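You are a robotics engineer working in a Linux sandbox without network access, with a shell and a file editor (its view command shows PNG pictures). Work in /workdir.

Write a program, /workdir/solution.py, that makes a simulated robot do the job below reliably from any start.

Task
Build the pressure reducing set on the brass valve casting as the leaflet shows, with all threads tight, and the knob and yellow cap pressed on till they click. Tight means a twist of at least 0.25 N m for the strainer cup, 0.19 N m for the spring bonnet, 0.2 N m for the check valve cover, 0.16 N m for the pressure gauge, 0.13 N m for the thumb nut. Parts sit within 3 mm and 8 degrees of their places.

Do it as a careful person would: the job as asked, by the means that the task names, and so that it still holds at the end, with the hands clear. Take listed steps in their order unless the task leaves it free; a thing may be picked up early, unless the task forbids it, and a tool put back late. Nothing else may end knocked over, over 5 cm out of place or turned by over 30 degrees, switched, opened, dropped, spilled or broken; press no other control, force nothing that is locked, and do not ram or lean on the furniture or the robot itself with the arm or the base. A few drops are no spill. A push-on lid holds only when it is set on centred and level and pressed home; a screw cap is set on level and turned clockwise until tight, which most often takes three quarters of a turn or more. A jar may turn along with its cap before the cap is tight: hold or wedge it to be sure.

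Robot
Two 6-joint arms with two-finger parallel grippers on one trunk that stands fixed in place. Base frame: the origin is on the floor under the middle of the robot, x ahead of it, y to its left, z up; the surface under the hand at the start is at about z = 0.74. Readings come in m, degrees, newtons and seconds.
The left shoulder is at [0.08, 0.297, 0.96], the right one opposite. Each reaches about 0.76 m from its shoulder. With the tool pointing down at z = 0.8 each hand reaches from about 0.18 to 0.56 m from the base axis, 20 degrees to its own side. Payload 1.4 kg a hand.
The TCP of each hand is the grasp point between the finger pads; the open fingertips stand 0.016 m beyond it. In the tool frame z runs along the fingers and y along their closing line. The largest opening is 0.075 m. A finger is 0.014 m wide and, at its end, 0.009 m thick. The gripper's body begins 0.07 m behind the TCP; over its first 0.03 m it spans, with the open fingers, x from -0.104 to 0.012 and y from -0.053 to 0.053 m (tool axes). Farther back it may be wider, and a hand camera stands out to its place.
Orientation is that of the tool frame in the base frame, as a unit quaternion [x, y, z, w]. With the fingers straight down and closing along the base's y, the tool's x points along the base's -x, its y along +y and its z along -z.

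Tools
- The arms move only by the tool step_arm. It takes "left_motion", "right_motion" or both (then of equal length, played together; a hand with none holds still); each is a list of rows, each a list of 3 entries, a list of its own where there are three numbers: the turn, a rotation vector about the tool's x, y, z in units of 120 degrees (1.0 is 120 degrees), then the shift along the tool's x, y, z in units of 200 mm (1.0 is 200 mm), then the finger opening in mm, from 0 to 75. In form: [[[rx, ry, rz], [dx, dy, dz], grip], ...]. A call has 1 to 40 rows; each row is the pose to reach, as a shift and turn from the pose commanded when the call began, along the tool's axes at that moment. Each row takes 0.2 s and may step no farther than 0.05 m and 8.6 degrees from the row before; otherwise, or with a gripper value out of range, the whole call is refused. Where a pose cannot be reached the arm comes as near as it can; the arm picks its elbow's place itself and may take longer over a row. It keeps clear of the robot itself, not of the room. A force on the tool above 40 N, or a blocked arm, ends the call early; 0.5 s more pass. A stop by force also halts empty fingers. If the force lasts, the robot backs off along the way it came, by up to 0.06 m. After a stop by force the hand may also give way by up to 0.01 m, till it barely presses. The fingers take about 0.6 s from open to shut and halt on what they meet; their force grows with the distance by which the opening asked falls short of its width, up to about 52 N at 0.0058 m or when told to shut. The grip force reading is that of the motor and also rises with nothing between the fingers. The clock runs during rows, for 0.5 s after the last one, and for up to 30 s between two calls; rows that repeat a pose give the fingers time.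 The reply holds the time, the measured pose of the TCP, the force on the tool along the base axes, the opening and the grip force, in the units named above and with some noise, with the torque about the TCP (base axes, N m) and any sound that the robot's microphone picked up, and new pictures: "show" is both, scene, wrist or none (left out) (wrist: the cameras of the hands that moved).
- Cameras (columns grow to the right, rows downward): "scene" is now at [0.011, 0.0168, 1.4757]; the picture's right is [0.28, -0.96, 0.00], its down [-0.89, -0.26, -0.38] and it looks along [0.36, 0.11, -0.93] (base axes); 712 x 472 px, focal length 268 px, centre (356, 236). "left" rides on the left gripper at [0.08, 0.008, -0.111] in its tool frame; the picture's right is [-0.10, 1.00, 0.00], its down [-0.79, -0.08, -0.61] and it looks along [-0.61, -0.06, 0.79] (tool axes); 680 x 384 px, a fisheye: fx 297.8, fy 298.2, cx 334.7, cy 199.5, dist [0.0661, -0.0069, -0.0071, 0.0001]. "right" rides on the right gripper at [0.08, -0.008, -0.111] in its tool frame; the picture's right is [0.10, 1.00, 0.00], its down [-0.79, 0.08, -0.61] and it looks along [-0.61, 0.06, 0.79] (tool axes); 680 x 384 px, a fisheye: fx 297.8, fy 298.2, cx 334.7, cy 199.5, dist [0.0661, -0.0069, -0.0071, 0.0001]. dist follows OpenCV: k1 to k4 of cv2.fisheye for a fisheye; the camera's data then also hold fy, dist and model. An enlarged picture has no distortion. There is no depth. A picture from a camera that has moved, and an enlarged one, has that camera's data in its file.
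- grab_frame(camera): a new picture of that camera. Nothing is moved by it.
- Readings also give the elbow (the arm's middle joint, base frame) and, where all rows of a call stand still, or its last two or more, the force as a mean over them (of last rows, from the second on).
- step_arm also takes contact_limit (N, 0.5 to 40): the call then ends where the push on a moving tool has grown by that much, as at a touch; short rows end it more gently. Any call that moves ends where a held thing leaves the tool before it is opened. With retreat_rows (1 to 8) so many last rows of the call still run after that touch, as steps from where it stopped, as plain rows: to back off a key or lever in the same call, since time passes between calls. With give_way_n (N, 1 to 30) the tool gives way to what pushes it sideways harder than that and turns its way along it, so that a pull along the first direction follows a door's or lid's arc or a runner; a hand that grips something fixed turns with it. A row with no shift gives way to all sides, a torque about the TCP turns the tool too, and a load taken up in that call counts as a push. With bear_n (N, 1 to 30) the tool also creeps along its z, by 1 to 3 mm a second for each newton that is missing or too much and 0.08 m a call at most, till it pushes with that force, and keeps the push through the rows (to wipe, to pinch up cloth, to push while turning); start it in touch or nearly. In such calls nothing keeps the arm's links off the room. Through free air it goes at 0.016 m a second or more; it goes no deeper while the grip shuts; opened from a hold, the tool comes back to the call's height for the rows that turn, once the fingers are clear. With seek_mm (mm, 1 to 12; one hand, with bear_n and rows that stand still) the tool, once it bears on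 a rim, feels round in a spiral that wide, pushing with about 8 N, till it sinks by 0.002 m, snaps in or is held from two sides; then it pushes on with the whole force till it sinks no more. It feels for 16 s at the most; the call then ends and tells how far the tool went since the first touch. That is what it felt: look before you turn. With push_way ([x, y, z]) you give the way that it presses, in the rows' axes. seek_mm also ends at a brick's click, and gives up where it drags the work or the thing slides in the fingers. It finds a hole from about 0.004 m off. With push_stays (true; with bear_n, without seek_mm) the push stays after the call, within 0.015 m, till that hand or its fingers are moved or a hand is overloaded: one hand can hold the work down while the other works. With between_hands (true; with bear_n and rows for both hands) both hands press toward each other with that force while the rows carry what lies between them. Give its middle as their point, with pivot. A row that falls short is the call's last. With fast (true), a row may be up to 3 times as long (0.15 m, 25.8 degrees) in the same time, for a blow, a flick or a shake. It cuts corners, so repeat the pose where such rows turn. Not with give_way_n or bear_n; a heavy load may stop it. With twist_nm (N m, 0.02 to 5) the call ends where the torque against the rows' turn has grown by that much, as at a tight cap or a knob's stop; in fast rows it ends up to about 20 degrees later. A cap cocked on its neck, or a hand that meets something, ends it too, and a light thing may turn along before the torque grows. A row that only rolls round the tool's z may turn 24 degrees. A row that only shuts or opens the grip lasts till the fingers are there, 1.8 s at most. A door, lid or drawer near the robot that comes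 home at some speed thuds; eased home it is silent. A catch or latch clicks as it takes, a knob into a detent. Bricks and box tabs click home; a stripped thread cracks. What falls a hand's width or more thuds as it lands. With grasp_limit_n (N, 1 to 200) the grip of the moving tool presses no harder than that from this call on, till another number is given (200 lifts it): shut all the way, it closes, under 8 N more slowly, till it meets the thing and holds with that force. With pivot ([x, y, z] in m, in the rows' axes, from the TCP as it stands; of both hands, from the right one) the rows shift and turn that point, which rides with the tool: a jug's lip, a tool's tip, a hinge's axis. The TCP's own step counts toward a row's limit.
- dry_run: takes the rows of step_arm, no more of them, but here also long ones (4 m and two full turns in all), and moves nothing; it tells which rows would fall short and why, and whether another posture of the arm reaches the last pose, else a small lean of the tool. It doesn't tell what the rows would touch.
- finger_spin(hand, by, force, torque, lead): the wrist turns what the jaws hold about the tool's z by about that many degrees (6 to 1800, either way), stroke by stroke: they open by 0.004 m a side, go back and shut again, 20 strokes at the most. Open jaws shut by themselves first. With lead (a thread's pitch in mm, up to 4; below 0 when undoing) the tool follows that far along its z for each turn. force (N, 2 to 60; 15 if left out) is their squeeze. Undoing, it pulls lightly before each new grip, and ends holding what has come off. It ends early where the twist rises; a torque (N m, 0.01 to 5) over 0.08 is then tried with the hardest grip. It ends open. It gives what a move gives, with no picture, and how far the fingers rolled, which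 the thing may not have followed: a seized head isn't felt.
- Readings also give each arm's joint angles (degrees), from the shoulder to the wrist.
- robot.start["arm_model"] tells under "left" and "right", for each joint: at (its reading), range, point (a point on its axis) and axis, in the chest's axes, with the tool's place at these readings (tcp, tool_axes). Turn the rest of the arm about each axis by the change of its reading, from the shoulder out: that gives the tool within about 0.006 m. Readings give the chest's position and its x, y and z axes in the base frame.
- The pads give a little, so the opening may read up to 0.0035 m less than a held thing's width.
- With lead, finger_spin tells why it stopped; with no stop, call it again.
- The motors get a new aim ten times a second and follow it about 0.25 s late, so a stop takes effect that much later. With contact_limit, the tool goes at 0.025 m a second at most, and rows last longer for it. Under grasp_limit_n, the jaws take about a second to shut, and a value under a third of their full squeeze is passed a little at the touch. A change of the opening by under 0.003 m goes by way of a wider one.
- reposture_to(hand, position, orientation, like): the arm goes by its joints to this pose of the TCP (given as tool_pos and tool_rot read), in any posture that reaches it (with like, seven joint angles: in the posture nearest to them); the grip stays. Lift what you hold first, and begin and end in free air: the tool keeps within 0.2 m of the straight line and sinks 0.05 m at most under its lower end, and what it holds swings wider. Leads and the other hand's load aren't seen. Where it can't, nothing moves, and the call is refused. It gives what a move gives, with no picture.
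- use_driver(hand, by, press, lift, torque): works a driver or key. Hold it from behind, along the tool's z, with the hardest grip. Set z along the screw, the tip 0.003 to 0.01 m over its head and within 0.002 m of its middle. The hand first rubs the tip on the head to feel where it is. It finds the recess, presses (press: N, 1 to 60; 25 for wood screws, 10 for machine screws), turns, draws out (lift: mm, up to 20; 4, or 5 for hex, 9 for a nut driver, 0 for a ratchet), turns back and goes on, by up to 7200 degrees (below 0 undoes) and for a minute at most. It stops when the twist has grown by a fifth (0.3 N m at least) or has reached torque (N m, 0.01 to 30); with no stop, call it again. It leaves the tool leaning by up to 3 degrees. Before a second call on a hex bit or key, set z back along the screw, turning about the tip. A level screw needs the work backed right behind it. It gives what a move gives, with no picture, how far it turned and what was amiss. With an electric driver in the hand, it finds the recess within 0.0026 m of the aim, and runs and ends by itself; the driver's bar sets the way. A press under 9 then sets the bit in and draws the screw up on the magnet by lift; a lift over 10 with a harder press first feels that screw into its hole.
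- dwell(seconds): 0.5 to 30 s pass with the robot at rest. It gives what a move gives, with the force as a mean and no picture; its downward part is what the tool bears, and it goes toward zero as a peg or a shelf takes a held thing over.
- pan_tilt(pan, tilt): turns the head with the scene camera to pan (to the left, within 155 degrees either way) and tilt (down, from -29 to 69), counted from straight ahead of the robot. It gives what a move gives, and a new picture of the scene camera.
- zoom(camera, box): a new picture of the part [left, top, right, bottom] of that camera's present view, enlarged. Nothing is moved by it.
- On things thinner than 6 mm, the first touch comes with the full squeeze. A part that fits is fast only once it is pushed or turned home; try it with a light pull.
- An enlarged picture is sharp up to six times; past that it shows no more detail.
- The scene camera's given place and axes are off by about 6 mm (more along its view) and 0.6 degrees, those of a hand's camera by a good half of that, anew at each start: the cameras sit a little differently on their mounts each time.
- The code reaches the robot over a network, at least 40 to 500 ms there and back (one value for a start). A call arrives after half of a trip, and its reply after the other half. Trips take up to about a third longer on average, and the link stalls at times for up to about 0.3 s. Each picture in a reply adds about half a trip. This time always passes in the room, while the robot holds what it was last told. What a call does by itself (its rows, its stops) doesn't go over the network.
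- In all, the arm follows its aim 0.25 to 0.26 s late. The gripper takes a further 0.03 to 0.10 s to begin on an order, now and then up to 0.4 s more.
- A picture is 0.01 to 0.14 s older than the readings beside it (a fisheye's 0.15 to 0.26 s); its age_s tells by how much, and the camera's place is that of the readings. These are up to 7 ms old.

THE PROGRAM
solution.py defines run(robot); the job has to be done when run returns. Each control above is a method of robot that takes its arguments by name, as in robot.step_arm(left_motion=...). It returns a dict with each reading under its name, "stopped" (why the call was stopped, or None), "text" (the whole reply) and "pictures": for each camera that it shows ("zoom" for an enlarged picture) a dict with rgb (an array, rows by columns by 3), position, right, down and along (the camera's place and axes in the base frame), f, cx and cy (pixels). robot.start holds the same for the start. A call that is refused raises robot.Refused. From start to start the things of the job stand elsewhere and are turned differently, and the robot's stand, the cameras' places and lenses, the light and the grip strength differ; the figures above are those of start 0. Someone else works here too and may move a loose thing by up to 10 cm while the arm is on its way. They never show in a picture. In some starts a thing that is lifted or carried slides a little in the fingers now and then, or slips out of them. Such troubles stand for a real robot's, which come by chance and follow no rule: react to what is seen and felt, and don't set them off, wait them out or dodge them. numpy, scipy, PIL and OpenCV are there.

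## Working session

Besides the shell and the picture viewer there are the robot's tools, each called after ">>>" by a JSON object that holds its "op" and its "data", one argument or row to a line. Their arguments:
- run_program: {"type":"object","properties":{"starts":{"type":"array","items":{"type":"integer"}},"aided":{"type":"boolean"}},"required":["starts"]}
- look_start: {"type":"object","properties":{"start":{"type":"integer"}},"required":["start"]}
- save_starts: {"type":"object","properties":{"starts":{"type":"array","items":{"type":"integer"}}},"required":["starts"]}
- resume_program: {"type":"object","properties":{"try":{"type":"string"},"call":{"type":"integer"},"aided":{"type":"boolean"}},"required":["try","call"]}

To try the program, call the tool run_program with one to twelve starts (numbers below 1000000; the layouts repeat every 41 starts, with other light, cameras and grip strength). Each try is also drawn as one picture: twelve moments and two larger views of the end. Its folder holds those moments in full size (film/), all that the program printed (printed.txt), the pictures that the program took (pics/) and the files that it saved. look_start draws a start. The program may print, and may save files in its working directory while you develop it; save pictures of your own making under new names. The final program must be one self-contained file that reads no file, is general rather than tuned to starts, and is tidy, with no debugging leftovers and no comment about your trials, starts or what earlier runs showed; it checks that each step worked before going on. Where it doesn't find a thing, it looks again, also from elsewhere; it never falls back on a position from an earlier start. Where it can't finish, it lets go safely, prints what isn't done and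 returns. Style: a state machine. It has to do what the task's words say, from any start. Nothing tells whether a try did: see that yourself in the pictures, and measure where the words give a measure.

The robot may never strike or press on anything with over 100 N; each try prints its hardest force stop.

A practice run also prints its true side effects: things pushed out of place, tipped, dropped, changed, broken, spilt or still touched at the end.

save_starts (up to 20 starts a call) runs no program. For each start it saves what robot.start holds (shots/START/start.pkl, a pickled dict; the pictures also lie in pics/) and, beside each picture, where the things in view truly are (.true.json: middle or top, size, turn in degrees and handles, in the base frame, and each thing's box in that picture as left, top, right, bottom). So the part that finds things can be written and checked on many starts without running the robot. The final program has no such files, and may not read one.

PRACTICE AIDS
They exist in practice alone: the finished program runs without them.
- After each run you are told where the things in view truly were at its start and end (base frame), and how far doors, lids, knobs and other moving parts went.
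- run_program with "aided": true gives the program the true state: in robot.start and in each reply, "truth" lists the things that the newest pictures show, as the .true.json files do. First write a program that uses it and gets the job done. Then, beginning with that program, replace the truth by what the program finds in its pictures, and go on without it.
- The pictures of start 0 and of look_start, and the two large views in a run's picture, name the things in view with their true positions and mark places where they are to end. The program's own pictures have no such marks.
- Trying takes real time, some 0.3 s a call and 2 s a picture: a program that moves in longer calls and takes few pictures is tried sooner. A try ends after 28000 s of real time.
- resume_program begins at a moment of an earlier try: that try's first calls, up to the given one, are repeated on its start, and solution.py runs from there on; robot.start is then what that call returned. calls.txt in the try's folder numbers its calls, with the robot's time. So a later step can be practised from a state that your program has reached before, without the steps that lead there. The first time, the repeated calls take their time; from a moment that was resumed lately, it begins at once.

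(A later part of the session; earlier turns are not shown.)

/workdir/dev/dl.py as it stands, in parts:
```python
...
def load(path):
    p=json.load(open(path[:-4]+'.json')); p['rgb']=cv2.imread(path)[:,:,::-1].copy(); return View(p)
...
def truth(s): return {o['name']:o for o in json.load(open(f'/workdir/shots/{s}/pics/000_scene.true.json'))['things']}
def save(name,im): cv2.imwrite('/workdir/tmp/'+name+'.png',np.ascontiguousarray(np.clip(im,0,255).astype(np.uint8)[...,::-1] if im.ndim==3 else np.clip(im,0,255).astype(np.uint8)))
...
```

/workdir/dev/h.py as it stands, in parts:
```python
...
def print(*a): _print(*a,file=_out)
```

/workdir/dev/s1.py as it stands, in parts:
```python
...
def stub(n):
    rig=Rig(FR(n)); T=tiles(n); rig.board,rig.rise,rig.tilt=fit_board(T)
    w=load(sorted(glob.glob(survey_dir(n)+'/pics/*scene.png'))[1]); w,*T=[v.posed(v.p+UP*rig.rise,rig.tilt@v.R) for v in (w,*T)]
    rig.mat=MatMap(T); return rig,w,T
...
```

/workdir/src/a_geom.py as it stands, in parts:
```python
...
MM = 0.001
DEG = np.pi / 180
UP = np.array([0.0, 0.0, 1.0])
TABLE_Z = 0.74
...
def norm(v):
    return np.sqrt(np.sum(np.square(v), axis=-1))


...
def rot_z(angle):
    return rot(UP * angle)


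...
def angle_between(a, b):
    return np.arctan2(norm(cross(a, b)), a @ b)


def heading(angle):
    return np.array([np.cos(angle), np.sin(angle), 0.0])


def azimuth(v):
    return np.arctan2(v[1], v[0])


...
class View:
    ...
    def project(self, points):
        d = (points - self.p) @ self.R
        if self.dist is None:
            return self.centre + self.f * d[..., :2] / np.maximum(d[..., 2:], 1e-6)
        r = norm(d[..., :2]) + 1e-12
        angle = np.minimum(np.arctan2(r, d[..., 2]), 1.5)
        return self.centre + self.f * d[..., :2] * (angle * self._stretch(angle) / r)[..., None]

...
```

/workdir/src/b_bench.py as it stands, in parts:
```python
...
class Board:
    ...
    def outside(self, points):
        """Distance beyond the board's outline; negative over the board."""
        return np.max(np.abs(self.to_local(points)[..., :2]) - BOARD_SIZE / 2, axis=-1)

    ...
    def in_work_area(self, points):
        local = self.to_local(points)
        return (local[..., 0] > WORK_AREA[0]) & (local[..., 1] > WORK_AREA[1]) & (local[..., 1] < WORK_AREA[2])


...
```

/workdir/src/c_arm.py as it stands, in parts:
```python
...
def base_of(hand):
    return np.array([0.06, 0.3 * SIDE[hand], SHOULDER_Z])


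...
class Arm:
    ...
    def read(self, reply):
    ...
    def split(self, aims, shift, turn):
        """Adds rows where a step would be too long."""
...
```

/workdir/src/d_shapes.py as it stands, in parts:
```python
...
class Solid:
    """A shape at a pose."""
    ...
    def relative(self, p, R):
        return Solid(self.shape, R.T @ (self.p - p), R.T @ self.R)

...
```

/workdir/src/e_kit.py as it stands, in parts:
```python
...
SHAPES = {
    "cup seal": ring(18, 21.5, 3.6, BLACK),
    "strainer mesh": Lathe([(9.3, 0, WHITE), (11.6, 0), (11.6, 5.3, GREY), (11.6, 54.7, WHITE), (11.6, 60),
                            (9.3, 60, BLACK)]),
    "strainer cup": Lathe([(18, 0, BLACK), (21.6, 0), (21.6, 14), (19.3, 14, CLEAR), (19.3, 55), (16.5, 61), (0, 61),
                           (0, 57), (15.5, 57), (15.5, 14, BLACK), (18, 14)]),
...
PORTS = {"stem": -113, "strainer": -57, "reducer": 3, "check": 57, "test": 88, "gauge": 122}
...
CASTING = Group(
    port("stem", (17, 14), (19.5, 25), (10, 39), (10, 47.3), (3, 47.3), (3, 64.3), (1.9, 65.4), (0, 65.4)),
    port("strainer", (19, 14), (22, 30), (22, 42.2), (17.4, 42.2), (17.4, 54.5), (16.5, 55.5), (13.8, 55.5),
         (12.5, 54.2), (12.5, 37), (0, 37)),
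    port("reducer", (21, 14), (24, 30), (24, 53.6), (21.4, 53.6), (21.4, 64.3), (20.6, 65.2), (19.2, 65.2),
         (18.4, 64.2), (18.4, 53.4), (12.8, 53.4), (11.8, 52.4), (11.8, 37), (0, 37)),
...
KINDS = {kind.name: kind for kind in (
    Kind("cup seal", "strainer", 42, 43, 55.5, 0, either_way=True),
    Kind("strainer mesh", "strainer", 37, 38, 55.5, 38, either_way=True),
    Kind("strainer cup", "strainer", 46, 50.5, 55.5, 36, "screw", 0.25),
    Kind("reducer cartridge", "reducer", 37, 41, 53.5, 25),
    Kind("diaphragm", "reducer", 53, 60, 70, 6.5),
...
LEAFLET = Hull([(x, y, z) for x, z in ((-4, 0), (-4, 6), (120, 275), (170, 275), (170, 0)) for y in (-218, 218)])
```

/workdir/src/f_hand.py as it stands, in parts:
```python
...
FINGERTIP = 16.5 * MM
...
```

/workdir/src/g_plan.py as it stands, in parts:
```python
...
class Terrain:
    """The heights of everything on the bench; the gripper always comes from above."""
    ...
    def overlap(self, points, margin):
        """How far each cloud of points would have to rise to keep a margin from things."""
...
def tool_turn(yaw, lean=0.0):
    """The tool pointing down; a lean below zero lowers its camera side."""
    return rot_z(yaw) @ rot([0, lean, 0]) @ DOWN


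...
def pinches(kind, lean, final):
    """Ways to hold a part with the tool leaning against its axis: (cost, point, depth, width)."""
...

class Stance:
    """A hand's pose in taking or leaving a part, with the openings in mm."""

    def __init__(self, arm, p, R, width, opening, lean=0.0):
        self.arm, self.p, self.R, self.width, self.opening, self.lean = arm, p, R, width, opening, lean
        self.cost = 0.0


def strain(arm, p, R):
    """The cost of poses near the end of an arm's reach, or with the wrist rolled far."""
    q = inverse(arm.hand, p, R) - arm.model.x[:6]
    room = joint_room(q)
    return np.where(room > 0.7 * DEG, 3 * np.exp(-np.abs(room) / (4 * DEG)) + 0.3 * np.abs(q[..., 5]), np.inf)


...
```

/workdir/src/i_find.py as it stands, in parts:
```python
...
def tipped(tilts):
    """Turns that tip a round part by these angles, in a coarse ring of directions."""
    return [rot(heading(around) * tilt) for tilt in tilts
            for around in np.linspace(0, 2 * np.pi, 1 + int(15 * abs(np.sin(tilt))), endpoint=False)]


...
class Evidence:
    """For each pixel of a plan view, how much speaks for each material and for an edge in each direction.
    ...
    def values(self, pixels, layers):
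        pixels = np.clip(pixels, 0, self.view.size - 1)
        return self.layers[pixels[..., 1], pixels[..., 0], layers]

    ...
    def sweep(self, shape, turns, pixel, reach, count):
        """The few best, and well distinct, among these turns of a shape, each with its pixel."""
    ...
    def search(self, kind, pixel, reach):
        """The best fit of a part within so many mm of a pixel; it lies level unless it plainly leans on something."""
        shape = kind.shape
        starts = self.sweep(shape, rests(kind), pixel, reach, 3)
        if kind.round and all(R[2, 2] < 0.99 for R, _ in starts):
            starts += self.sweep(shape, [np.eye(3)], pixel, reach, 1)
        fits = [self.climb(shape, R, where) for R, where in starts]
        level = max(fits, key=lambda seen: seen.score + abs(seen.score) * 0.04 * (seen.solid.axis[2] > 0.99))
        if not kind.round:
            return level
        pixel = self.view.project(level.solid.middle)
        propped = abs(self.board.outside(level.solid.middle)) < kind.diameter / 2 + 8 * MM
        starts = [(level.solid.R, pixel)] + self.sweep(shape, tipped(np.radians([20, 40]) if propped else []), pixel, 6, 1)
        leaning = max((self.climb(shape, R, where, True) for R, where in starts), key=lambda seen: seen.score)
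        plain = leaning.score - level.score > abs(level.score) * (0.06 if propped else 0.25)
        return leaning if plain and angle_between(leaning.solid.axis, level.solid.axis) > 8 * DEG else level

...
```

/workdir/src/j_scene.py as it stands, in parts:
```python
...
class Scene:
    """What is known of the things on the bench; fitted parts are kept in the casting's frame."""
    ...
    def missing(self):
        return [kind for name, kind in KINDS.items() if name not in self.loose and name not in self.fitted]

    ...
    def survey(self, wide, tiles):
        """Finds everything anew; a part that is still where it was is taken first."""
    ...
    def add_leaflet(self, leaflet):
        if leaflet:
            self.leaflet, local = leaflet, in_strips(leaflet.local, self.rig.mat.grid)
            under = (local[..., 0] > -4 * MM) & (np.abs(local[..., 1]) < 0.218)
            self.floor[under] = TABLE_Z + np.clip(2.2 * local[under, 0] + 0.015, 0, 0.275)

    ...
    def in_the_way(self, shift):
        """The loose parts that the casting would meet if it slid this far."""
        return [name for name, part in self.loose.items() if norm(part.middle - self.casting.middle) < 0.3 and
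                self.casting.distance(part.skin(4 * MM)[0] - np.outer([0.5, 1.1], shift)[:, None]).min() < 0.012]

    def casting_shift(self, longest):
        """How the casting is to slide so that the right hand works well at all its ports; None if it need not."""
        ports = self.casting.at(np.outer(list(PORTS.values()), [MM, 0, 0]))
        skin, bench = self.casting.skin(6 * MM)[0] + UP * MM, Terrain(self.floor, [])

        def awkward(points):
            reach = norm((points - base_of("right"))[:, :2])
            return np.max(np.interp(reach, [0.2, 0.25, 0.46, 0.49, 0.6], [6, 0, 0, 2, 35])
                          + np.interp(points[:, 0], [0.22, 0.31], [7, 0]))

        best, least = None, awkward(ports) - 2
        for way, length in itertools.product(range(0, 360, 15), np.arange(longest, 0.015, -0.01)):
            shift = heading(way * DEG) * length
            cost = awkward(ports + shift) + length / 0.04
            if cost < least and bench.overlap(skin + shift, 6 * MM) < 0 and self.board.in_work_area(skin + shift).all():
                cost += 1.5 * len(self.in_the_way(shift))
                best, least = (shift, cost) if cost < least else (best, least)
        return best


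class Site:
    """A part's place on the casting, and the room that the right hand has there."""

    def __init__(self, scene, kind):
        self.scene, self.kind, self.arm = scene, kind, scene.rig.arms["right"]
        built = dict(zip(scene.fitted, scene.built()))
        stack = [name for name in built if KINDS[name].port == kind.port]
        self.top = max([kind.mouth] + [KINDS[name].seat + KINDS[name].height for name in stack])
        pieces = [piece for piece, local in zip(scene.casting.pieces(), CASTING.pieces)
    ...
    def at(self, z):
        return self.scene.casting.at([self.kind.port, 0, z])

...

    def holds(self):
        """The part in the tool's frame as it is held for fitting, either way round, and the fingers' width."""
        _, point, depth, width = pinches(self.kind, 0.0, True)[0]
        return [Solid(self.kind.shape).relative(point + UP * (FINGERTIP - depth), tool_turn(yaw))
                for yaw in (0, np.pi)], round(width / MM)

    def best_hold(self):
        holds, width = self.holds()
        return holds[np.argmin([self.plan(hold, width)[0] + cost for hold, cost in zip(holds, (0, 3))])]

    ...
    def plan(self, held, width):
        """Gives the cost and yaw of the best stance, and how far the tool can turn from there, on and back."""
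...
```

```bash
cd /workdir; cat dev/s1.py; cat dev/dl.py; cat dev/p6.py; cat dev/go6.sh; ls dev runs | head -120
```

```text
exec(open("/workdir/dev/dl.py").read()); import resource
class FR:
    def __init__(s,n):
        s.start=pickle.load(open(f'/workdir/shots/{n}/start.pkl','rb'))
def stub(n):
    rig=Rig(FR(n)); T=tiles(n); rig.board,rig.rise,rig.tilt=fit_board(T)
    w=load(sorted(glob.glob(survey_dir(n)+'/pics/*scene.png'))[1]); w,*T=[v.posed(v.p+UP*rig.rise,rig.tilt@v.R) for v in (w,*T)]
    rig.mat=MatMap(T); return rig,w,T
def blocked(self,Q): return np.array([placed(HAND_BULK,*forward(self.hand,q)[:2])[:,0].min()<0.165 for q in Q])
Arm.blocked=blocked; Handling.make_way=lambda *a:None
if __name__=='__main__':
  for n in map(int,sys.argv[1:]):
    t=time.time(); rig,w,T=stub(n); m0=resource.getrusage(0).ru_maxrss; S=Scene(rig); S.survey(w,T); t1=time.time()
    c,yaw=pickle.load(open(f'tmp/sv{n}.pkl','rb'))[:2]; sh=S.casting_shift(.045)
    print(n,'board',(rig.board.centre-c)[:2]*1000,'missing',[k.name for k in S.missing()],f'mem {m0//1000} {resource.getrusage(0).ru_maxrss//1000} t {t1-t:.0f}','yaw',round(azimuth(S.casting.R[:,0])/DEG),'shift',sh is not None and (sh*1000,S.in_the_way(sh)))
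    if sh is not None: S.casting=Solid(CASTING,S.casting.p+sh,S.casting.R)
    H=Handling(rig,S); L=[]
    for name,k in KINDS.items():
        if name not in S.loose: continue
        t=time.time(); g=H.final_grasp(k); p=None if g else H.plan_transfer(k)
        site=Site(S,k); c=site.plan(site.best_hold(),site.holds()[1])
        L.append(name.split()[-1][:4]+':'+('F' if g else f'{p[0].arm.hand[0]}{p[1]}({p[0].cost:.0f})' if p else 'NONE')+(f'/{c[0]:.0f}' if c[0]>5 else '')+(f'[{(c[3]-c[2])/DEG:.0f}]' if k.fix=='screw' else '')+(f' T{time.time()-t:.0f}' if time.time()-t>3 else ''))
        del S.loose[name]; S.fitted[name]=Solid(k.shape,[k.port,0,k.seat],rot_z(np.pi))
    print('    ',*L,flush=True)
"""dev loader: executes the src modules into one namespace"""
import glob, json, pickle, os, sys, time
os.environ.setdefault('OMP_NUM_THREADS','1'); os.environ.setdefault('OPENBLAS_NUM_THREADS','1')
for _f in sorted(glob.glob('/workdir/src/[a-z]_*.py')):
    exec(compile(open(_f).read(),_f,'exec'))
np.set_printoptions(precision=2,suppress=True,linewidth=200)
def load(path):
    p=json.load(open(path[:-4]+'.json')); p['rgb']=cv2.imread(path)[:,:,::-1].copy(); return View(p)
def survey_dir(s):
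    return '/workdir/runs/005_start1' if s==1 else (f'/workdir/runs/006_start{s}' if 2<=s<=9 else f'/workdir/runs/007_start{s}')
def tiles(s): return [load(f) for f in sorted(glob.glob(survey_dir(s)+'/pics/*zoom.png'))[:12]]
def truth(s): return {o['name']:o for o in json.load(open(f'/workdir/shots/{s}/pics/000_scene.true.json'))['things']}
def save(name,im): cv2.imwrite('/workdir/tmp/'+name+'.png',np.ascontiguousarray(np.clip(im,0,255).astype(np.uint8)[...,::-1] if im.ndim==3 else np.clip(im,0,255).astype(np.uint8)))
def crop(view,centre,half,size=300,pts=None,label=None):
    c=view.project(np.array(centre)); k=size/(2*half*view.scale(np.array(centre)))
    M=np.array([[k,0,size/2-k*c[0]],[0,k,size/2-k*c[1]]]); im=cv2.warpAffine(view.rgb,M,(size,size),flags=cv2.INTER_CUBIC)
    if pts is not None:
        for u in np.clip((view.project(pts)-c)*k+size/2,-99,9999): cv2.circle(im,(int(u[0]*16),int(u[1]*16)),10,(255,0,255),-1,cv2.LINE_AA,4)
    if label: cv2.putText(im,label,(2,12),0,0.4,(255,255,0),1)
    return im
def sheet(ims,cols):
    ims=list(ims)+[ims[0]*0]*(-len(ims)%cols); return np.vstack([np.hstack(ims[i:i+cols]) for i in range(0,len(ims),cols)])
def best_tile(T,X): return max(T,key=lambda v:np.min(np.minimum(v.project(np.array(X)),v.size-v.project(np.array(X)))))
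def plot(series,w=330,h=250,title=''):
    im=np.full((h,w,3),255,np.uint8); A=np.concatenate([np.c_[x,y] for x,y in series]); lo,hi=A.min(0),A.max(0); hi=hi+1e-9
    f=lambda x,y:np.c_[30+(np.asarray(x)-lo[0])/(hi[0]-lo[0])*(w-40),h-20-(np.asarray(y)-lo[1])/(hi[1]-lo[1])*(h-40)].astype(np.int32)
    cv2.polylines(im,[f([lo[0],hi[0]],[0,0]),f([0,0],[lo[1],hi[1]])],False,(200,200,200))
    for k,(x,y) in enumerate(series):
        c=[(200,0,0),(0,0,220),(0,150,0),(200,0,200),(0,150,150),(0,0,0)][k%6]; cv2.polylines(im,[f(x,y)],False,c,1,cv2.LINE_AA)
        for u in f(x,y): cv2.circle(im,tuple(map(int,u)),2,c,-1)
    for t,u in ((f'{hi[1]:.2f} {title}',(2,12)),(f'{lo[1]:.2f}',(2,h-22)),(f'{lo[0]:.2f}',(25,h-5)),(f'{hi[0]:.2f}',(w-45,h-5))): cv2.putText(im,t,u,0,0.4,(0,0,0),1)
    return im
def use(n): exec(compile(open(f'/workdir/dev/{n}.py').read().split("\nif __name__")[0],n,'exec'),globals())
exec(open("/workdir/dev/dl.py").read()); use("p2")
def detect(s):
    v,T,b,tr=plan(s); t=time.time(); E=Evidence(v,b); t1=time.time()
    lf=E.find_leaflet()
    if lf: E.claim(lf)
    E.blank(b.to_local(E.ground)[...,0]>0.33)
    c=E.find_casting(); E.claim(c.solid); F={}
    for n,so in SOCKETS.items():
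        F[n]=E.confirm(so.carried(b.centre,rot_z(b.yaw))); E.claim(F[n].solid)
    for p in PEGS: E.claim(p.carried(b.centre,rot_z(b.yaw)))
    t2=time.time(); F.update(E.find([k for n,k in KINDS.items() if n not in F])); t3=time.time()
    pickle.dump({n:(f.solid.p,f.solid.R,f.quality,f.shown) for n,f in {**F,'casting':c}.items()},open(f'/workdir/tmp/det{s}.pkl','wb')); o=tr['valve casting']
    print(f'== {s} t {t1-t:.1f} {t2-t1:.1f} {t3-t2:.1f} leaflet',lf and lf.p[:2],'casting',(c.solid.p-o['centre'])[:2]*1000,f"{wrap(azimuth(c.solid.R[:,0])-o['yaw']*DEG)/DEG:.1f}",[round(f.quality,2) for f in E.fits])
    L=[]; ims=[]
    for n,k in KINDS.items():
        if n not in F: L.append(f'\n   MISSING {n}\n'); ims.append(np.zeros((110,110,3),np.uint8)); continue
        f=F[n]; so=f.solid; tilt=angle_between(so.axis,UP)/DEG; o=tr.get(n); bad=''
        if o:
            d=(so.at(UP*k.height/2) if k.round else so.middle)-o['centre']; dt=tilt-o['tilt']
            if norm(d[:2])>6.5*MM or abs(dt)>6: bad=f" !{n} d {d*1000} tilt {tilt:.0f}/{o['tilt']}"
        elif tilt>1: bad=f' !{n} tilt {tilt:.0f}'
        L.append(f'{f.quality*100:.0f}'+(f'({f.shown:.1f})' if f.shown<.85 else '')+bad)
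        w=best_tile(T,so.middle); ims.append(crop(w,so.middle,max(so.size*1.15,.02),110,so.edges(w.p,3*MM)[0] if bad or not o else None,f'{s} {f.quality:.2f}'))
    print('  ',*L); return ims
if __name__=='__main__':
    ims=[]
    for s in map(int,sys.argv[2:]): ims+=detect(s)
    save(sys.argv[1],sheet(ims,17))
rm -f tmp/m.png tmp/n.png; (python3 dev/p6.py m 0 1 2 3 4 5 6 7 8 9 > tmp/a.txt 2>&1 &  python3 dev/p6.py n 10 11 12 13 14 15 16 17 18 19 > tmp/b.txt 2>&1; wait); cat tmp/a.txt tmp/b.txt | sed 's/np.float[0-9]*//g; s/leaflet.*\] -*[0-9.]* \[/[/' | grep -v '^$'
dev:
base0.py
cal0.pkl
cal1.pkl
cal10.pkl
cal11.pkl
cal12.pkl
cal13.pkl
cal14.pkl
cal15.pkl
cal16.pkl
cal17.pkl
cal18.pkl
cal19.pkl
cal2.pkl
cal3.pkl
cal4.pkl
cal5.pkl
cal6.pkl
cal7.pkl
cal8.pkl
cal9.pkl
calls.py
dl.py
fake.py
go6.sh
h.py
m1.py
m2.py
m3.py
m4.py
m5.py
m6.py
m7.py
m8.py
n1.py
p0.py
p1.py
p2.py
p3.py
p4.py
p5.py
p6.py
p7.py
p8.py
p9.py
s1.py
show.py
t1.py
t10.py
t11.py
t12.py
t13.py
t14.py
t15.py
t16.py
t17.py
t2.py
t3.py
t4.py
t5.py
t6.py
t7.py
t8.py
t9.py
vis0.py
x_asm.py
x_close.py
x_dry.py
x_fric.py
x_fric2.py
x_fric3.py
x_fric4.py
x_fric5.py
x_r.py
x_touch.py
y.py

runs:
002_start1
003_start1
004_start0
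004_start13
005_start1
006_start2
006_start3
006_start4
006_start5
006_start6
006_start7
006_start8
006_start9
007_start0
007_start10
007_start11
007_start12
007_start13
007_start14
007_start15
007_start16
007_start17
007_start18
007_start19
008_start1
009_start1
009_start2
010_start1
010_start2
011_start1
011_start3
012_start1
013_start1
013_start4
014_start1
015_start1
016_start1
017_start1
018_start1
018_start3
019_start1
```

```bash
cd /workdir; sed -i 's/,\[round(f.quality,2) for f in E.fits\])/)/' dev/p6.py; cat dev/p2.py; rm -f tmp/m.png; python3 dev/p6.py m 19 15
cat > dev/s2.py <<'E'
exec(open("/workdir/dev/s1.py").read().split("if __name__")[0])
n=int(sys.argv[1]); rig,w,T=stub(n); S=Scene(rig)
_s=Evidence.search
def search(self,kind,pixel,reach):
    r=_s(self,kind,pixel,reach)
    if kind.name==sys.argv[2]: print(pixel,r.solid.middle,f'{r.quality:.2f} {r.score:.0f} col {r.colour:.2f} out {r.outline:.2f} sh {r.shown:.2f}',angle_between(r.solid.axis,UP)/DEG); global EV; EV=self
    return r
Evidence.search=search
S.survey(w,T); print([k.name for k in S.missing()], truth(n)[sys.argv[2]])
save('n',np.hstack([EV.view.rgb*90*(0.5+0.5*EV.layers[...,:1])]))
E
python3 dev/s2.py 19 "spring bonnet"
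```

```text
exec(open("/workdir/dev/dl.py").read()); use("p0")
LOW=np.array([*MAP_ORIGIN,0]); HIGH=LOW+np.array([*MAP_SHAPE,0])*MM
def plan(s):
    T,b,tr=survey(s); f=f'/workdir/tmp/pl{s}.pkl'
    if not os.path.exists(f):
        c,yaw,rise,tilt=pickle.load(open(f'/workdir/tmp/sv{s}.pkl','rb')); w=load(sorted(glob.glob(survey_dir(s)+'/pics/*scene.png'))[1]); w=w.posed(w.p+UP*rise,tilt@w.R)
        pickle.dump(plan_view(w,T,np.array([.19,b.centre[1]-.65,0]),np.array([.80,b.centre[1]+.34,0]),TABLE_Z,0.7*MM).__dict__,open(f,'wb'))
    v=object.__new__(View); v.__dict__=pickle.load(open(f,'rb')); return v,T,b,tr
def rgb8(v): return np.clip(v.rgb*[70,105,85],0,255).astype(np.uint8)
if __name__=='__main__':
    ims=[]
    for s in map(int,sys.argv[1:]):
        t=time.time(); v=plan(s)[0]; print(time.time()-t); ims.append(cv2.resize(rgb8(v)[::-1,::-1],None,fx=.65,fy=.65,interpolation=cv2.INTER_AREA))
    save('m',sheet(ims,2))
== 19 t 2.8 2.9 8.0 leaflet [ 0.71 -0.1 ] casting [-4.7   1.43] -0.3
   116 94 75 102 113 117 78 68 107 101 52 93 74 92 95 45 80
== 15 t 2.8 1.8 6.5 leaflet [ 0.67 -0.1 ] casting [-6.98 -0.81] 0.1
   116 81 81 56 110 119 84 92 86(0.7) 119 70 97 61 115 92 40 82
[1224.  694.] [0.67 0.28 0.76] 0.00 3034 col 1.20 out -0.08 sh 0.90 99.12169855763241
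[1254.  570.] [0.57 0.3  0.77] 0.00 63 col 0.04 out -0.01 sh 1.00 132.81161691132482
[612. 456.] [ 0.49 -0.15  0.78] 0.00 -1432 col -0.56 out -0.14 sh 1.00 153.32362928373604
['spring bonnet'] {'name': 'spring bonnet', 'centre': [0.648, 0.276, 0.782], 'size': [0.05, 0.05, 0.073], 'yaw': -3.0, 'tilt': 17, 'foot_top_z': [0.737, 0.827], 'box': [264, 221, 282, 243]}
```

View /workdir/tmp/n.png

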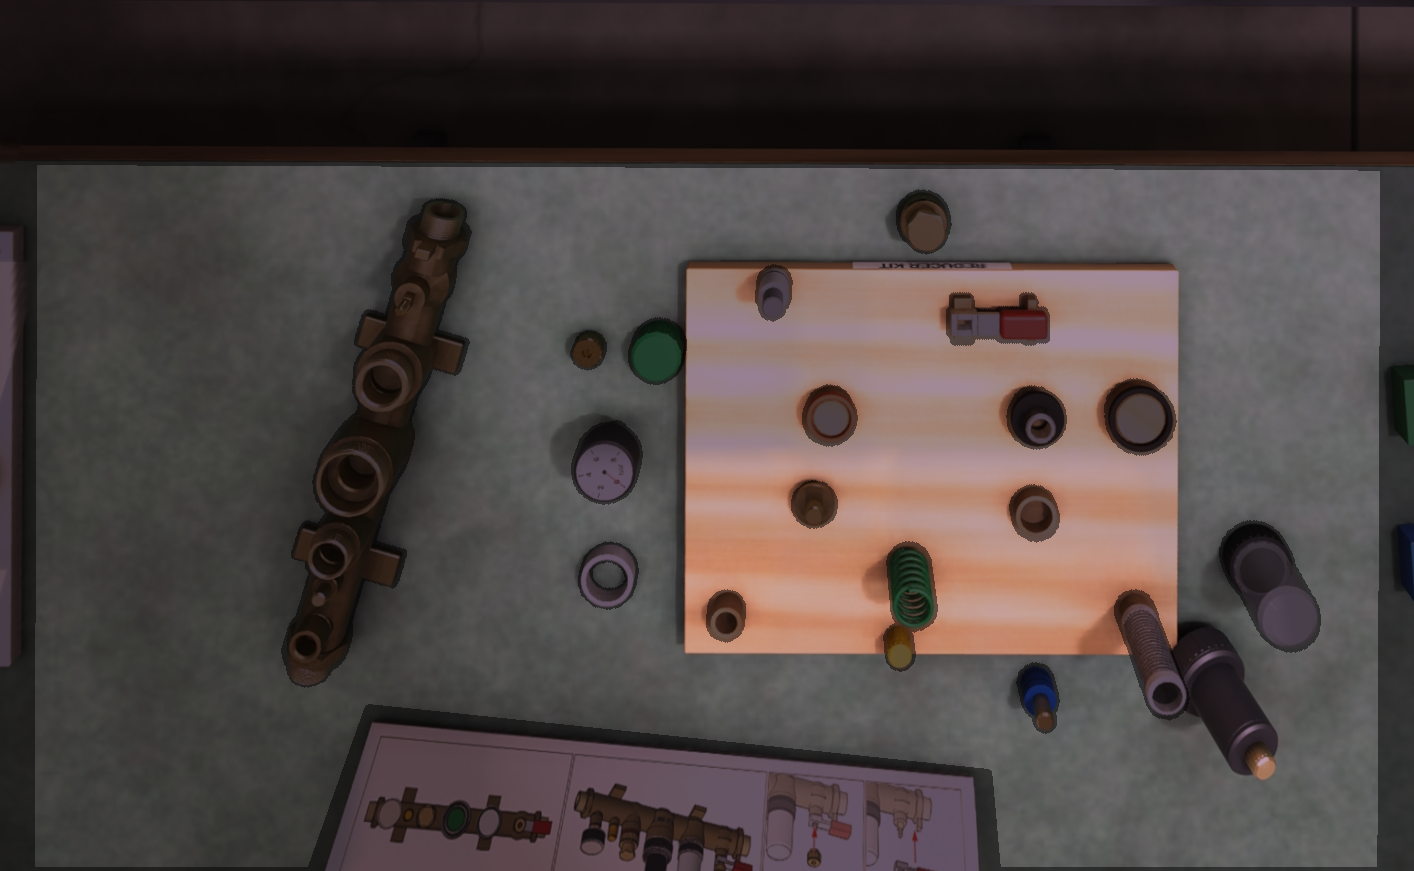

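```bash
cd /workdir; python3 - <<'E'
import re
f='src/i_find.py'; s=open(f).read()
old=s[s.index("        pixel = self.view.project(level.solid.middle)\n        propped"):s.index("        leaning = max((self.climb")]
new='''        pixel, poor = self.view.project(level.solid.middle), level.quality < 0.3 < level.colour
        propped = poor or abs(self.board.outside(level.solid.middle)) < kind.diameter / 2 + 8 * MM
        starts = [(level.solid.R, pixel)] + self.sweep(shape, tipped(np.radians([20, 40]) if propped else []), pixel,
                                                       reach if poor else 6, 1 + poor)
'''
s=s.replace(old,new); open(f,'w').write(s)
E
python3 dev/s2.py 19 "spring bonnet"; sh dev/go6.sh
```

```text
[1224.  694.] [0.65 0.27 0.78] 1.07 5434 col 1.36 out 0.63 sh 0.90 16.928058713015165
[1254.  570.] [0.57 0.3  0.77] 0.00 63 col 0.04 out -0.01 sh 1.00 132.81161691132482
[] {'name': 'spring bonnet', 'centre': [0.648, 0.276, 0.782], 'size': [0.05, 0.05, 0.073], 'yaw': -3.0, 'tilt': 17, 'foot_top_z': [0.737, 0.827], 'box': [264, 221, 282, 243]}
== 0 t 3.0 2.7 10.3 leaflet [0.6  0.09] casting [-0.71  1.23] -0.1
   119 94 83 117 111 106 84 85 56 108 87 103 60 113 91(0.8) 43 118
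== 1 t 3.1 2.3 6.1 leaflet [ 0.64 -0.05] casting [1.35 0.23] 0.1
   114 77 90 118 116 93 85 78 114 112 71 74 74 64 107 41 82
== 2 t 2.0 2.2 6.7 leaflet [ 0.52 -0.21] casting [1.38 2.58] 0.0
   119 88 86 95(0.8) 110 119 62 96(0.5) 104 119 78 116 72 113 99 48 65
== 3 t 2.9 2.5 9.0 leaflet [0.51 0.  ] casting [8.34 1.  ] 0.7
   118 98 74 96 114 119 87 !coil spring d [6.57 3.06 0.  ] tilt 0/0 61 94 112 83 57(0.2) 47 89 87 46 71
== 4 t 2.3 1.8 7.0 leaflet [0.62 0.04] casting [2.58 1.22] -0.0
   115 94 84 87(0.7) 111 119 75 116 78 107 83 80 83 113 119 41 98
== 5 t 2.9 2.0 9.0 leaflet [0.66 0.02] casting [-0.83  1.4 ] 0.0
   100 85 73 109 101 111 71 56 103 118 79 78 !check valve d [ 0.49 -0.69  0.24] tilt 103/90 69 104 107 46 86
== 6 t 2.9 1.8 6.9 leaflet [ 0.6  -0.01] casting [0.3  2.37] -0.0
   119 97 95 115 119 119 47 53 112 119 82 114 73 119 83 52 75
== 7 t 2.8 1.7 7.1 leaflet [ 0.67 -0.09] casting [3.43 0.91] 1.0
   112 84 79 111 119 119 63 83 112 119 76 105 69 77 80 57 85
== 8 t 2.9 1.8 7.0 leaflet [ 0.69 -0.05] casting [6.36 1.94] 0.7
   119 85 87 89(0.8) 110 88 64 75 108 107 83 103 64 111 95 51 72
== 9 t 2.9 1.9 6.9 leaflet [ 0.63 -0.1 ] casting [-0.73  0.01] 0.1
   119 92 86 116 116 95(0.4) 66 71 116 105 79 108 56 115 108 50 84
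== 10 t 3.2 3.0 11.1 leaflet [ 0.62 -0.11] casting [2.43 2.62] 0.1
   119 94 66 73 117 119 98 73 106 119 79 104 58 99 100 34 84
== 11 t 2.9 1.8 6.8 leaflet [ 0.56 -0.08] casting [-1.01  3.46] -0.0
   119 97 86 100 115 119 83 79 106 115 81 93 53(0.6) 94 96 33 
   MISSING thumb nut
== 12 t 2.6 2.0 7.0 leaflet [ 0.62 -0.02] casting [0.32 2.92] -0.0
   112 94 55 119 118 118 64 63 101 106 73 113 82 92 102 49 59
== 13 t 2.5 2.2 6.4 leaflet [ 0.63 -0.05] casting [4.21 1.33] 0.9
   118 83 70 84 117 91 !slip ring d [-0.37 -0.49  1.9 ] tilt 25/32 99 91 102 107 65 110 61 92 119 48 84
== 14 t 2.2 1.8 8.1 leaflet [ 0.69 -0.22] casting [-1.52  0.08] -0.1
   119 95 80 108 109 119 80 71 107 113 76 70 43 108 96 54 76
== 15 t 2.8 1.8 7.6 leaflet [ 0.67 -0.1 ] casting [-6.98 -0.81] 0.1
   116 81 81 56 110 119 84 92 86(0.7) 119 70 97 61 115 92 40 82
== 16 t 1.9 1.6 5.0 leaflet [ 0.57 -0.05] casting [3.61 3.14] 0.6
   119 94 93 107 114 119 78 73 99 114 90 119 80 96 45 !pressure gauge tilt 180 49 76
== 17 t 2.7 2.2 5.8 leaflet [ 0.65 -0.01] casting [-4.6   0.45] -0.4
   113 90 73(0.8) 103 115 119 65 74 101 118 74 92 42 85 101 52 60
== 18 t 2.1 1.9 7.3 leaflet [0.63 0.08] casting [-0.92  2.49] -0.1
   113 93 78(0.8) 115 114 89 83 100 104 106 72 54 64 91 81(0.7) 49 90
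== 19 t 2.3 1.7 7.1 leaflet [ 0.71 -0.1 ] casting [-4.7   1.43] -0.3
   116 94 75 102 113 117 78 68 108 101 52 93 74 92 95 45 80
```

```bash
cd /workdir; python3 - <<'E'
f='src/j_scene.py'; s=open(f).read()
old=s[s.index("    def casting_shift(self, longest):"):s.index("class Site:")]
new='''    def casting_shift(self, longest):
        """How the casting is to slide so that the right hand works well at all its ports; None if it need not."""
        ports = self.casting.at(np.outer(list(PORTS.values()), [MM, 0, 0]))
        skin, bench = self.casting.skin(6 * MM)[0] + UP * MM, Terrain(self.floor, [])
        feet, lever = skin[skin[:, 2] < TABLE_Z + 4 * MM], KINDS["stop lever"]
        turns = [(self.casting.R @ rot_z(np.pi) @ hold.R.T, hold.p) for hold in fitting_holds(lever)[0]]

        def awkward(shift):
            reach = norm((ports + shift - base_of("right"))[:, :2])
            stem = self.casting.at([lever.port, 0, lever.mouth]) + shift
            return (np.max(np.interp(reach, [0.2, 0.25, 0.46, 0.49, 0.6], [6, 0, 0, 2, 35])
                           + np.interp((ports + shift)[:, 0], [0.22, 0.31], [7, 0]))
                    + min(20, *[strain(self.rig.arms["right"], stem - R @ p, R) for R, p in turns]))

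        best, least = None, awkward(np.zeros(3)) - 2
        for way, length in itertools.product(range(0, 360, 15), np.arange(longest, 0.015, -0.01)):
            shift = heading(way * DEG) * length
            cost = awkward(shift) + length / 0.04
            if cost < least and bench.overlap(skin + shift, 6 * MM) < 0 and self.board.in_work_area(feet + shift).all():
                cost += 1.5 * len(self.in_the_way(shift))
                best, least = (shift, cost) if cost < least else (best, least)
        return best


'''
s=s.replace(old,new)
old=s[s.index("    def holds(self):"):s.index("    def best_hold")]
s=s.replace(old,'').replace("holds, width = self.holds()","holds, width = fitting_holds(self.kind)")
open(f,'w').write(s)
f='src/g_plan.py'; s=open(f).read()
s=s.replace('''class Stance:''','''def fitting_holds(kind):
    """A part in the tool's frame as it is held for fitting, either way round, and the fingers' width."""
    _, point, depth, width = pinches(kind, 0.0, True)[0]
    return [Solid(kind.shape).relative(point + UP * (FINGERTIP - depth), tool_turn(yaw))
            for yaw in (0, np.pi)], round(width / MM)


class Stance:''')
open(f,'w').write(s)
E
sed -i 's/site.holds()\[1\]/fitting_holds(k)[1]/' dev/s1.py
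cat > dev/s3.py <<'E'
exec(open("/workdir/dev/s1.py").read().split("if __name__")[0])
def scene(n):
    rig,w,T=stub(n); S=Scene(rig); f=f'/workdir/tmp/sc{n}.pkl'
    if not os.path.exists(f):
        S.survey(w,T); pickle.dump(((S.casting.p,S.casting.R),(S.leaflet.p,S.leaflet.R),{k:(v.p,v.R) for k,v in S.loose.items()}),open(f,'wb'))
    c,l,L=pickle.load(open(f,'rb')); S.casting=Solid(CASTING,*c); S.add_leaflet(Solid(LEAFLET,*l)); S.loose={k:Solid(SHAPES[k],*v) for k,v in L.items()}
    return rig,S
if __name__=='__main__':
  for n in map(int,sys.argv[1:]):
    rig,S=scene(n); c0=S.casting
    print(n,'casting',c0.p[:2]*1000,round(azimuth(c0.R[:,0])/DEG),'reach',norm((c0.at(np.outer([-113,122],[MM,0,0]))-base_of('right'))[:,:2])*1000)
    for L in (0,.045,.095):
        S.casting=c0; sh=S.casting_shift(L) if L else np.zeros(3)
        if sh is None: continue
        way=S.in_the_way(sh); S.casting=Solid(CASTING,c0.p+sh,c0.R); out=[]; loose=S.loose; S.loose={}; S.fitted={}
        for name,k in KINDS.items():
            if k.fix=='screw' or not k.round:
                site=Site(S,k); c=site.plan(site.best_hold(),fitting_holds(k)[1]); out.append(name.split()[-1][:4]+f':{c[0]:.1f}'+(f'[{(c[3]-c[2])/DEG:.0f}]' if k.fix=='screw' else ''))
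            S.fitted[name]=Solid(k.shape,[k.port,0,k.seat],rot_z(np.pi))
        S.loose=loose; S.fitted={}; print('    ',sh[:2]*1000,way,*out,flush=True)
E
(python3 dev/s3.py 0 1 2 3 4 5 6 7 8 9 > tmp/a.txt 2>&1 & python3 dev/s3.py 10 11 12 13 14 15 16 17 18 19 > tmp/b.txt 2>&1; wait); cat tmp/a.txt tmp/b.txt
```

```text
0 casting [ 368.23 -154.19] -89 reach [401.21 310.91]
     [0. 0.] ['spring bonnet'] cup:1.3[240] bonn:1.4[240] cove:4.6[70] gaug:1.7[175] leve:3.1 nut:2.2[175]
1 casting [ 474.17 -194.91] 86 reach [406.95 479.13]
     [0. 0.] [] cup:1.4[240] bonn:1.8[240] cove:3.6[105] gaug:3.8[105] leve:3.4 nut:2.8[130]
2 casting [ 340.77 -311.37] -90 reach [298.38 311.06]
     [0. 0.] [] cup:1.2[245] bonn:1.2[245] cove:3.1[100] gaug:1.6[240] leve:3.1 nut:2.4[155]
3 casting [ 269.51 -189.88] -82 reach [295.12 226.13]
     [0. 0.] [] cup:6.0[45] bonn:4.6[65] cove:3.9[80] gaug:2.1[185] leve:2.9 nut:7.1[35]
     [45.  0.] [] cup:1.2[245] bonn:1.4[245] cove:3.9[80] gaug:2.0[185] leve:3.0 nut:2.2[165]
     [55.  0.] [] cup:1.2[245] bonn:1.4[240] cove:3.9[80] gaug:2.0[185] leve:3.0 nut:2.3[165]
4 casting [ 414.81 -192.23] -86 reach [411.3  363.31]
     [0. 0.] [] cup:1.3[240] bonn:1.5[240] cove:3.8[85] gaug:1.8[180] leve:3.2 nut:2.4[165]
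5 casting [ 490.62 -146.71] -99 reach [521.17 412.2 ]
     [0. 0.] [] cup:5.3[70] bonn:2.1[235] cove:5.5[60] gaug:1.9[160] leve:inf nut:15.2[25]
     [-38.97 -22.5 ] [] cup:1.9[240] bonn:1.6[235] cove:5.0[65] gaug:2.2[165] leve:inf nut:2.5[175]
     [-72.44 -19.41] [] cup:1.4[245] bonn:1.4[240] cove:5.0[65] gaug:1.4[230] leve:3.9 nut:2.3[175]
6 casting [ 460.94 -185.21] -80 reach [443.27 422.19]
     [0. 0.] [] cup:1.6[240] bonn:1.7[240] cove:3.8[85] gaug:1.6[235] leve:3.4 nut:2.6[155]
7 casting [ 492.67 -173.81] 96 reach [445.1  487.04]
     [0. 0.] [] cup:1.9[240] bonn:2.0[240] cove:3.7[100] gaug:4.9[75] leve:3.4 nut:2.8[140]
8 casting [ 428.03 -313.23] -109 reach [416.26 351.64]
     [0. 0.] [] cup:1.3[240] bonn:1.5[240] cove:4.3[75] gaug:2.1[180] leve:3.2 nut:2.3[170]
9 casting [ 411.38 -246.06] 89 reach [354.73 394.51]
     [0. 0.] [] cup:1.3[240] bonn:1.3[240] cove:3.7[100] gaug:1.8[200] leve:3.2 nut:2.4[140]
10 casting [ 373.57 -280.93] -91 reach [341.71 328.4 ]
     [0. 0.] [] cup:1.2[245] bonn:1.2[245] cove:3.3[95] gaug:1.8[190] leve:3.1 nut:2.4[160]
11 casting [ 338.81 -305.31] -102 reach [320.62 281.78]
     [0. 0.] [] cup:1.2[245] bonn:1.4[245] cove:3.6[85] gaug:2.0[190] leve:3.0 nut:2.2[170]
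12 casting [ 308.14 -234.04] -77 reach [283.76 280.77]
     [0. 0.] [] cup:1.2[245] bonn:1.5[250] cove:3.2[95] gaug:1.8[200] leve:3.1 nut:2.6[130]
13 casting [ 510.  -220.1] 73 reach [417.7  524.12]
     [0. 0.] [] cup:1.8[240] bonn:2.1[240] cove:4.9[75] gaug:inf[0] leve:3.5 nut:3.1[120]
     [-43.47 -11.65] [] cup:1.3[245] bonn:1.5[240] cove:3.5[105] gaug:4.0[100] leve:3.4 nut:3.0[125]
     [-62.79 -16.82] [] cup:1.3[240] bonn:1.4[240] cove:3.4[105] gaug:2.1[215] leve:3.4 nut:2.8[130]
14 casting [ 402.78 -319.2 ] 88 reach [363.48 362.15]
     [0. 0.] [] cup:1.2[245] bonn:1.2[245] cove:3.9[95] gaug:1.9[190] leve:3.2 nut:2.1[150]
15 casting [ 535.88 -271.93] 71 reach [446.37 534.94]
     [0. 0.] [] cup:2.0[240] bonn:4.6[85] cove:7.2[50] gaug:inf[0] leve:6.9 nut:3.2[125]
     [-43.47 -11.65] [] cup:1.5[240] bonn:1.8[240] cove:3.5[110] gaug:5.4[70] leve:6.9 nut:2.9[130]
     [-75.   0.] [] cup:1.3[240] bonn:1.4[240] cove:3.5[105] gaug:2.1[210] leve:6.9 nut:2.8[130]
16 casting [ 358.34 -286.59] -72 reach [290.75 350.54]
     [0. 0.] ['pressure gauge'] cup:1.2[245] bonn:1.3[245] cove:2.7[105] gaug:1.5[210] leve:3.2 nut:2.7[140]
17 casting [ 338.49 -159.1 ] 99 reach [296.75 369.01]
     [0. 0.] [] cup:1.2[245] bonn:1.2[245] cove:3.5[105] gaug:1.6[210] leve:3.3 nut:2.4[140]
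18 casting [ 412.66 -181.49] -92 reach [425.89 347.41]
     [0. 0.] [] cup:1.3[240] bonn:1.4[240] cove:4.5[70] gaug:1.7[240] leve:3.2 nut:2.3[165]
19 casting [ 482.28 -299.32] -16 reach [315.6  540.35]
     [0. 0.] [] cup:1.2[245] bonn:1.7[240] cove:5.9[105] gaug:inf[0] leve:6.2 nut:5.0[70]
     [-33.81   9.06] [] cup:1.2[240] bonn:1.3[240] cove:3.1[105] gaug:7.8[45] leve:6.3 nut:4.9[70]
     [-33.81   9.06] [] cup:1.2[240] bonn:1.3[240] cove:3.1[105] gaug:7.8[45] leve:6.3 nut:4.9[70]
```

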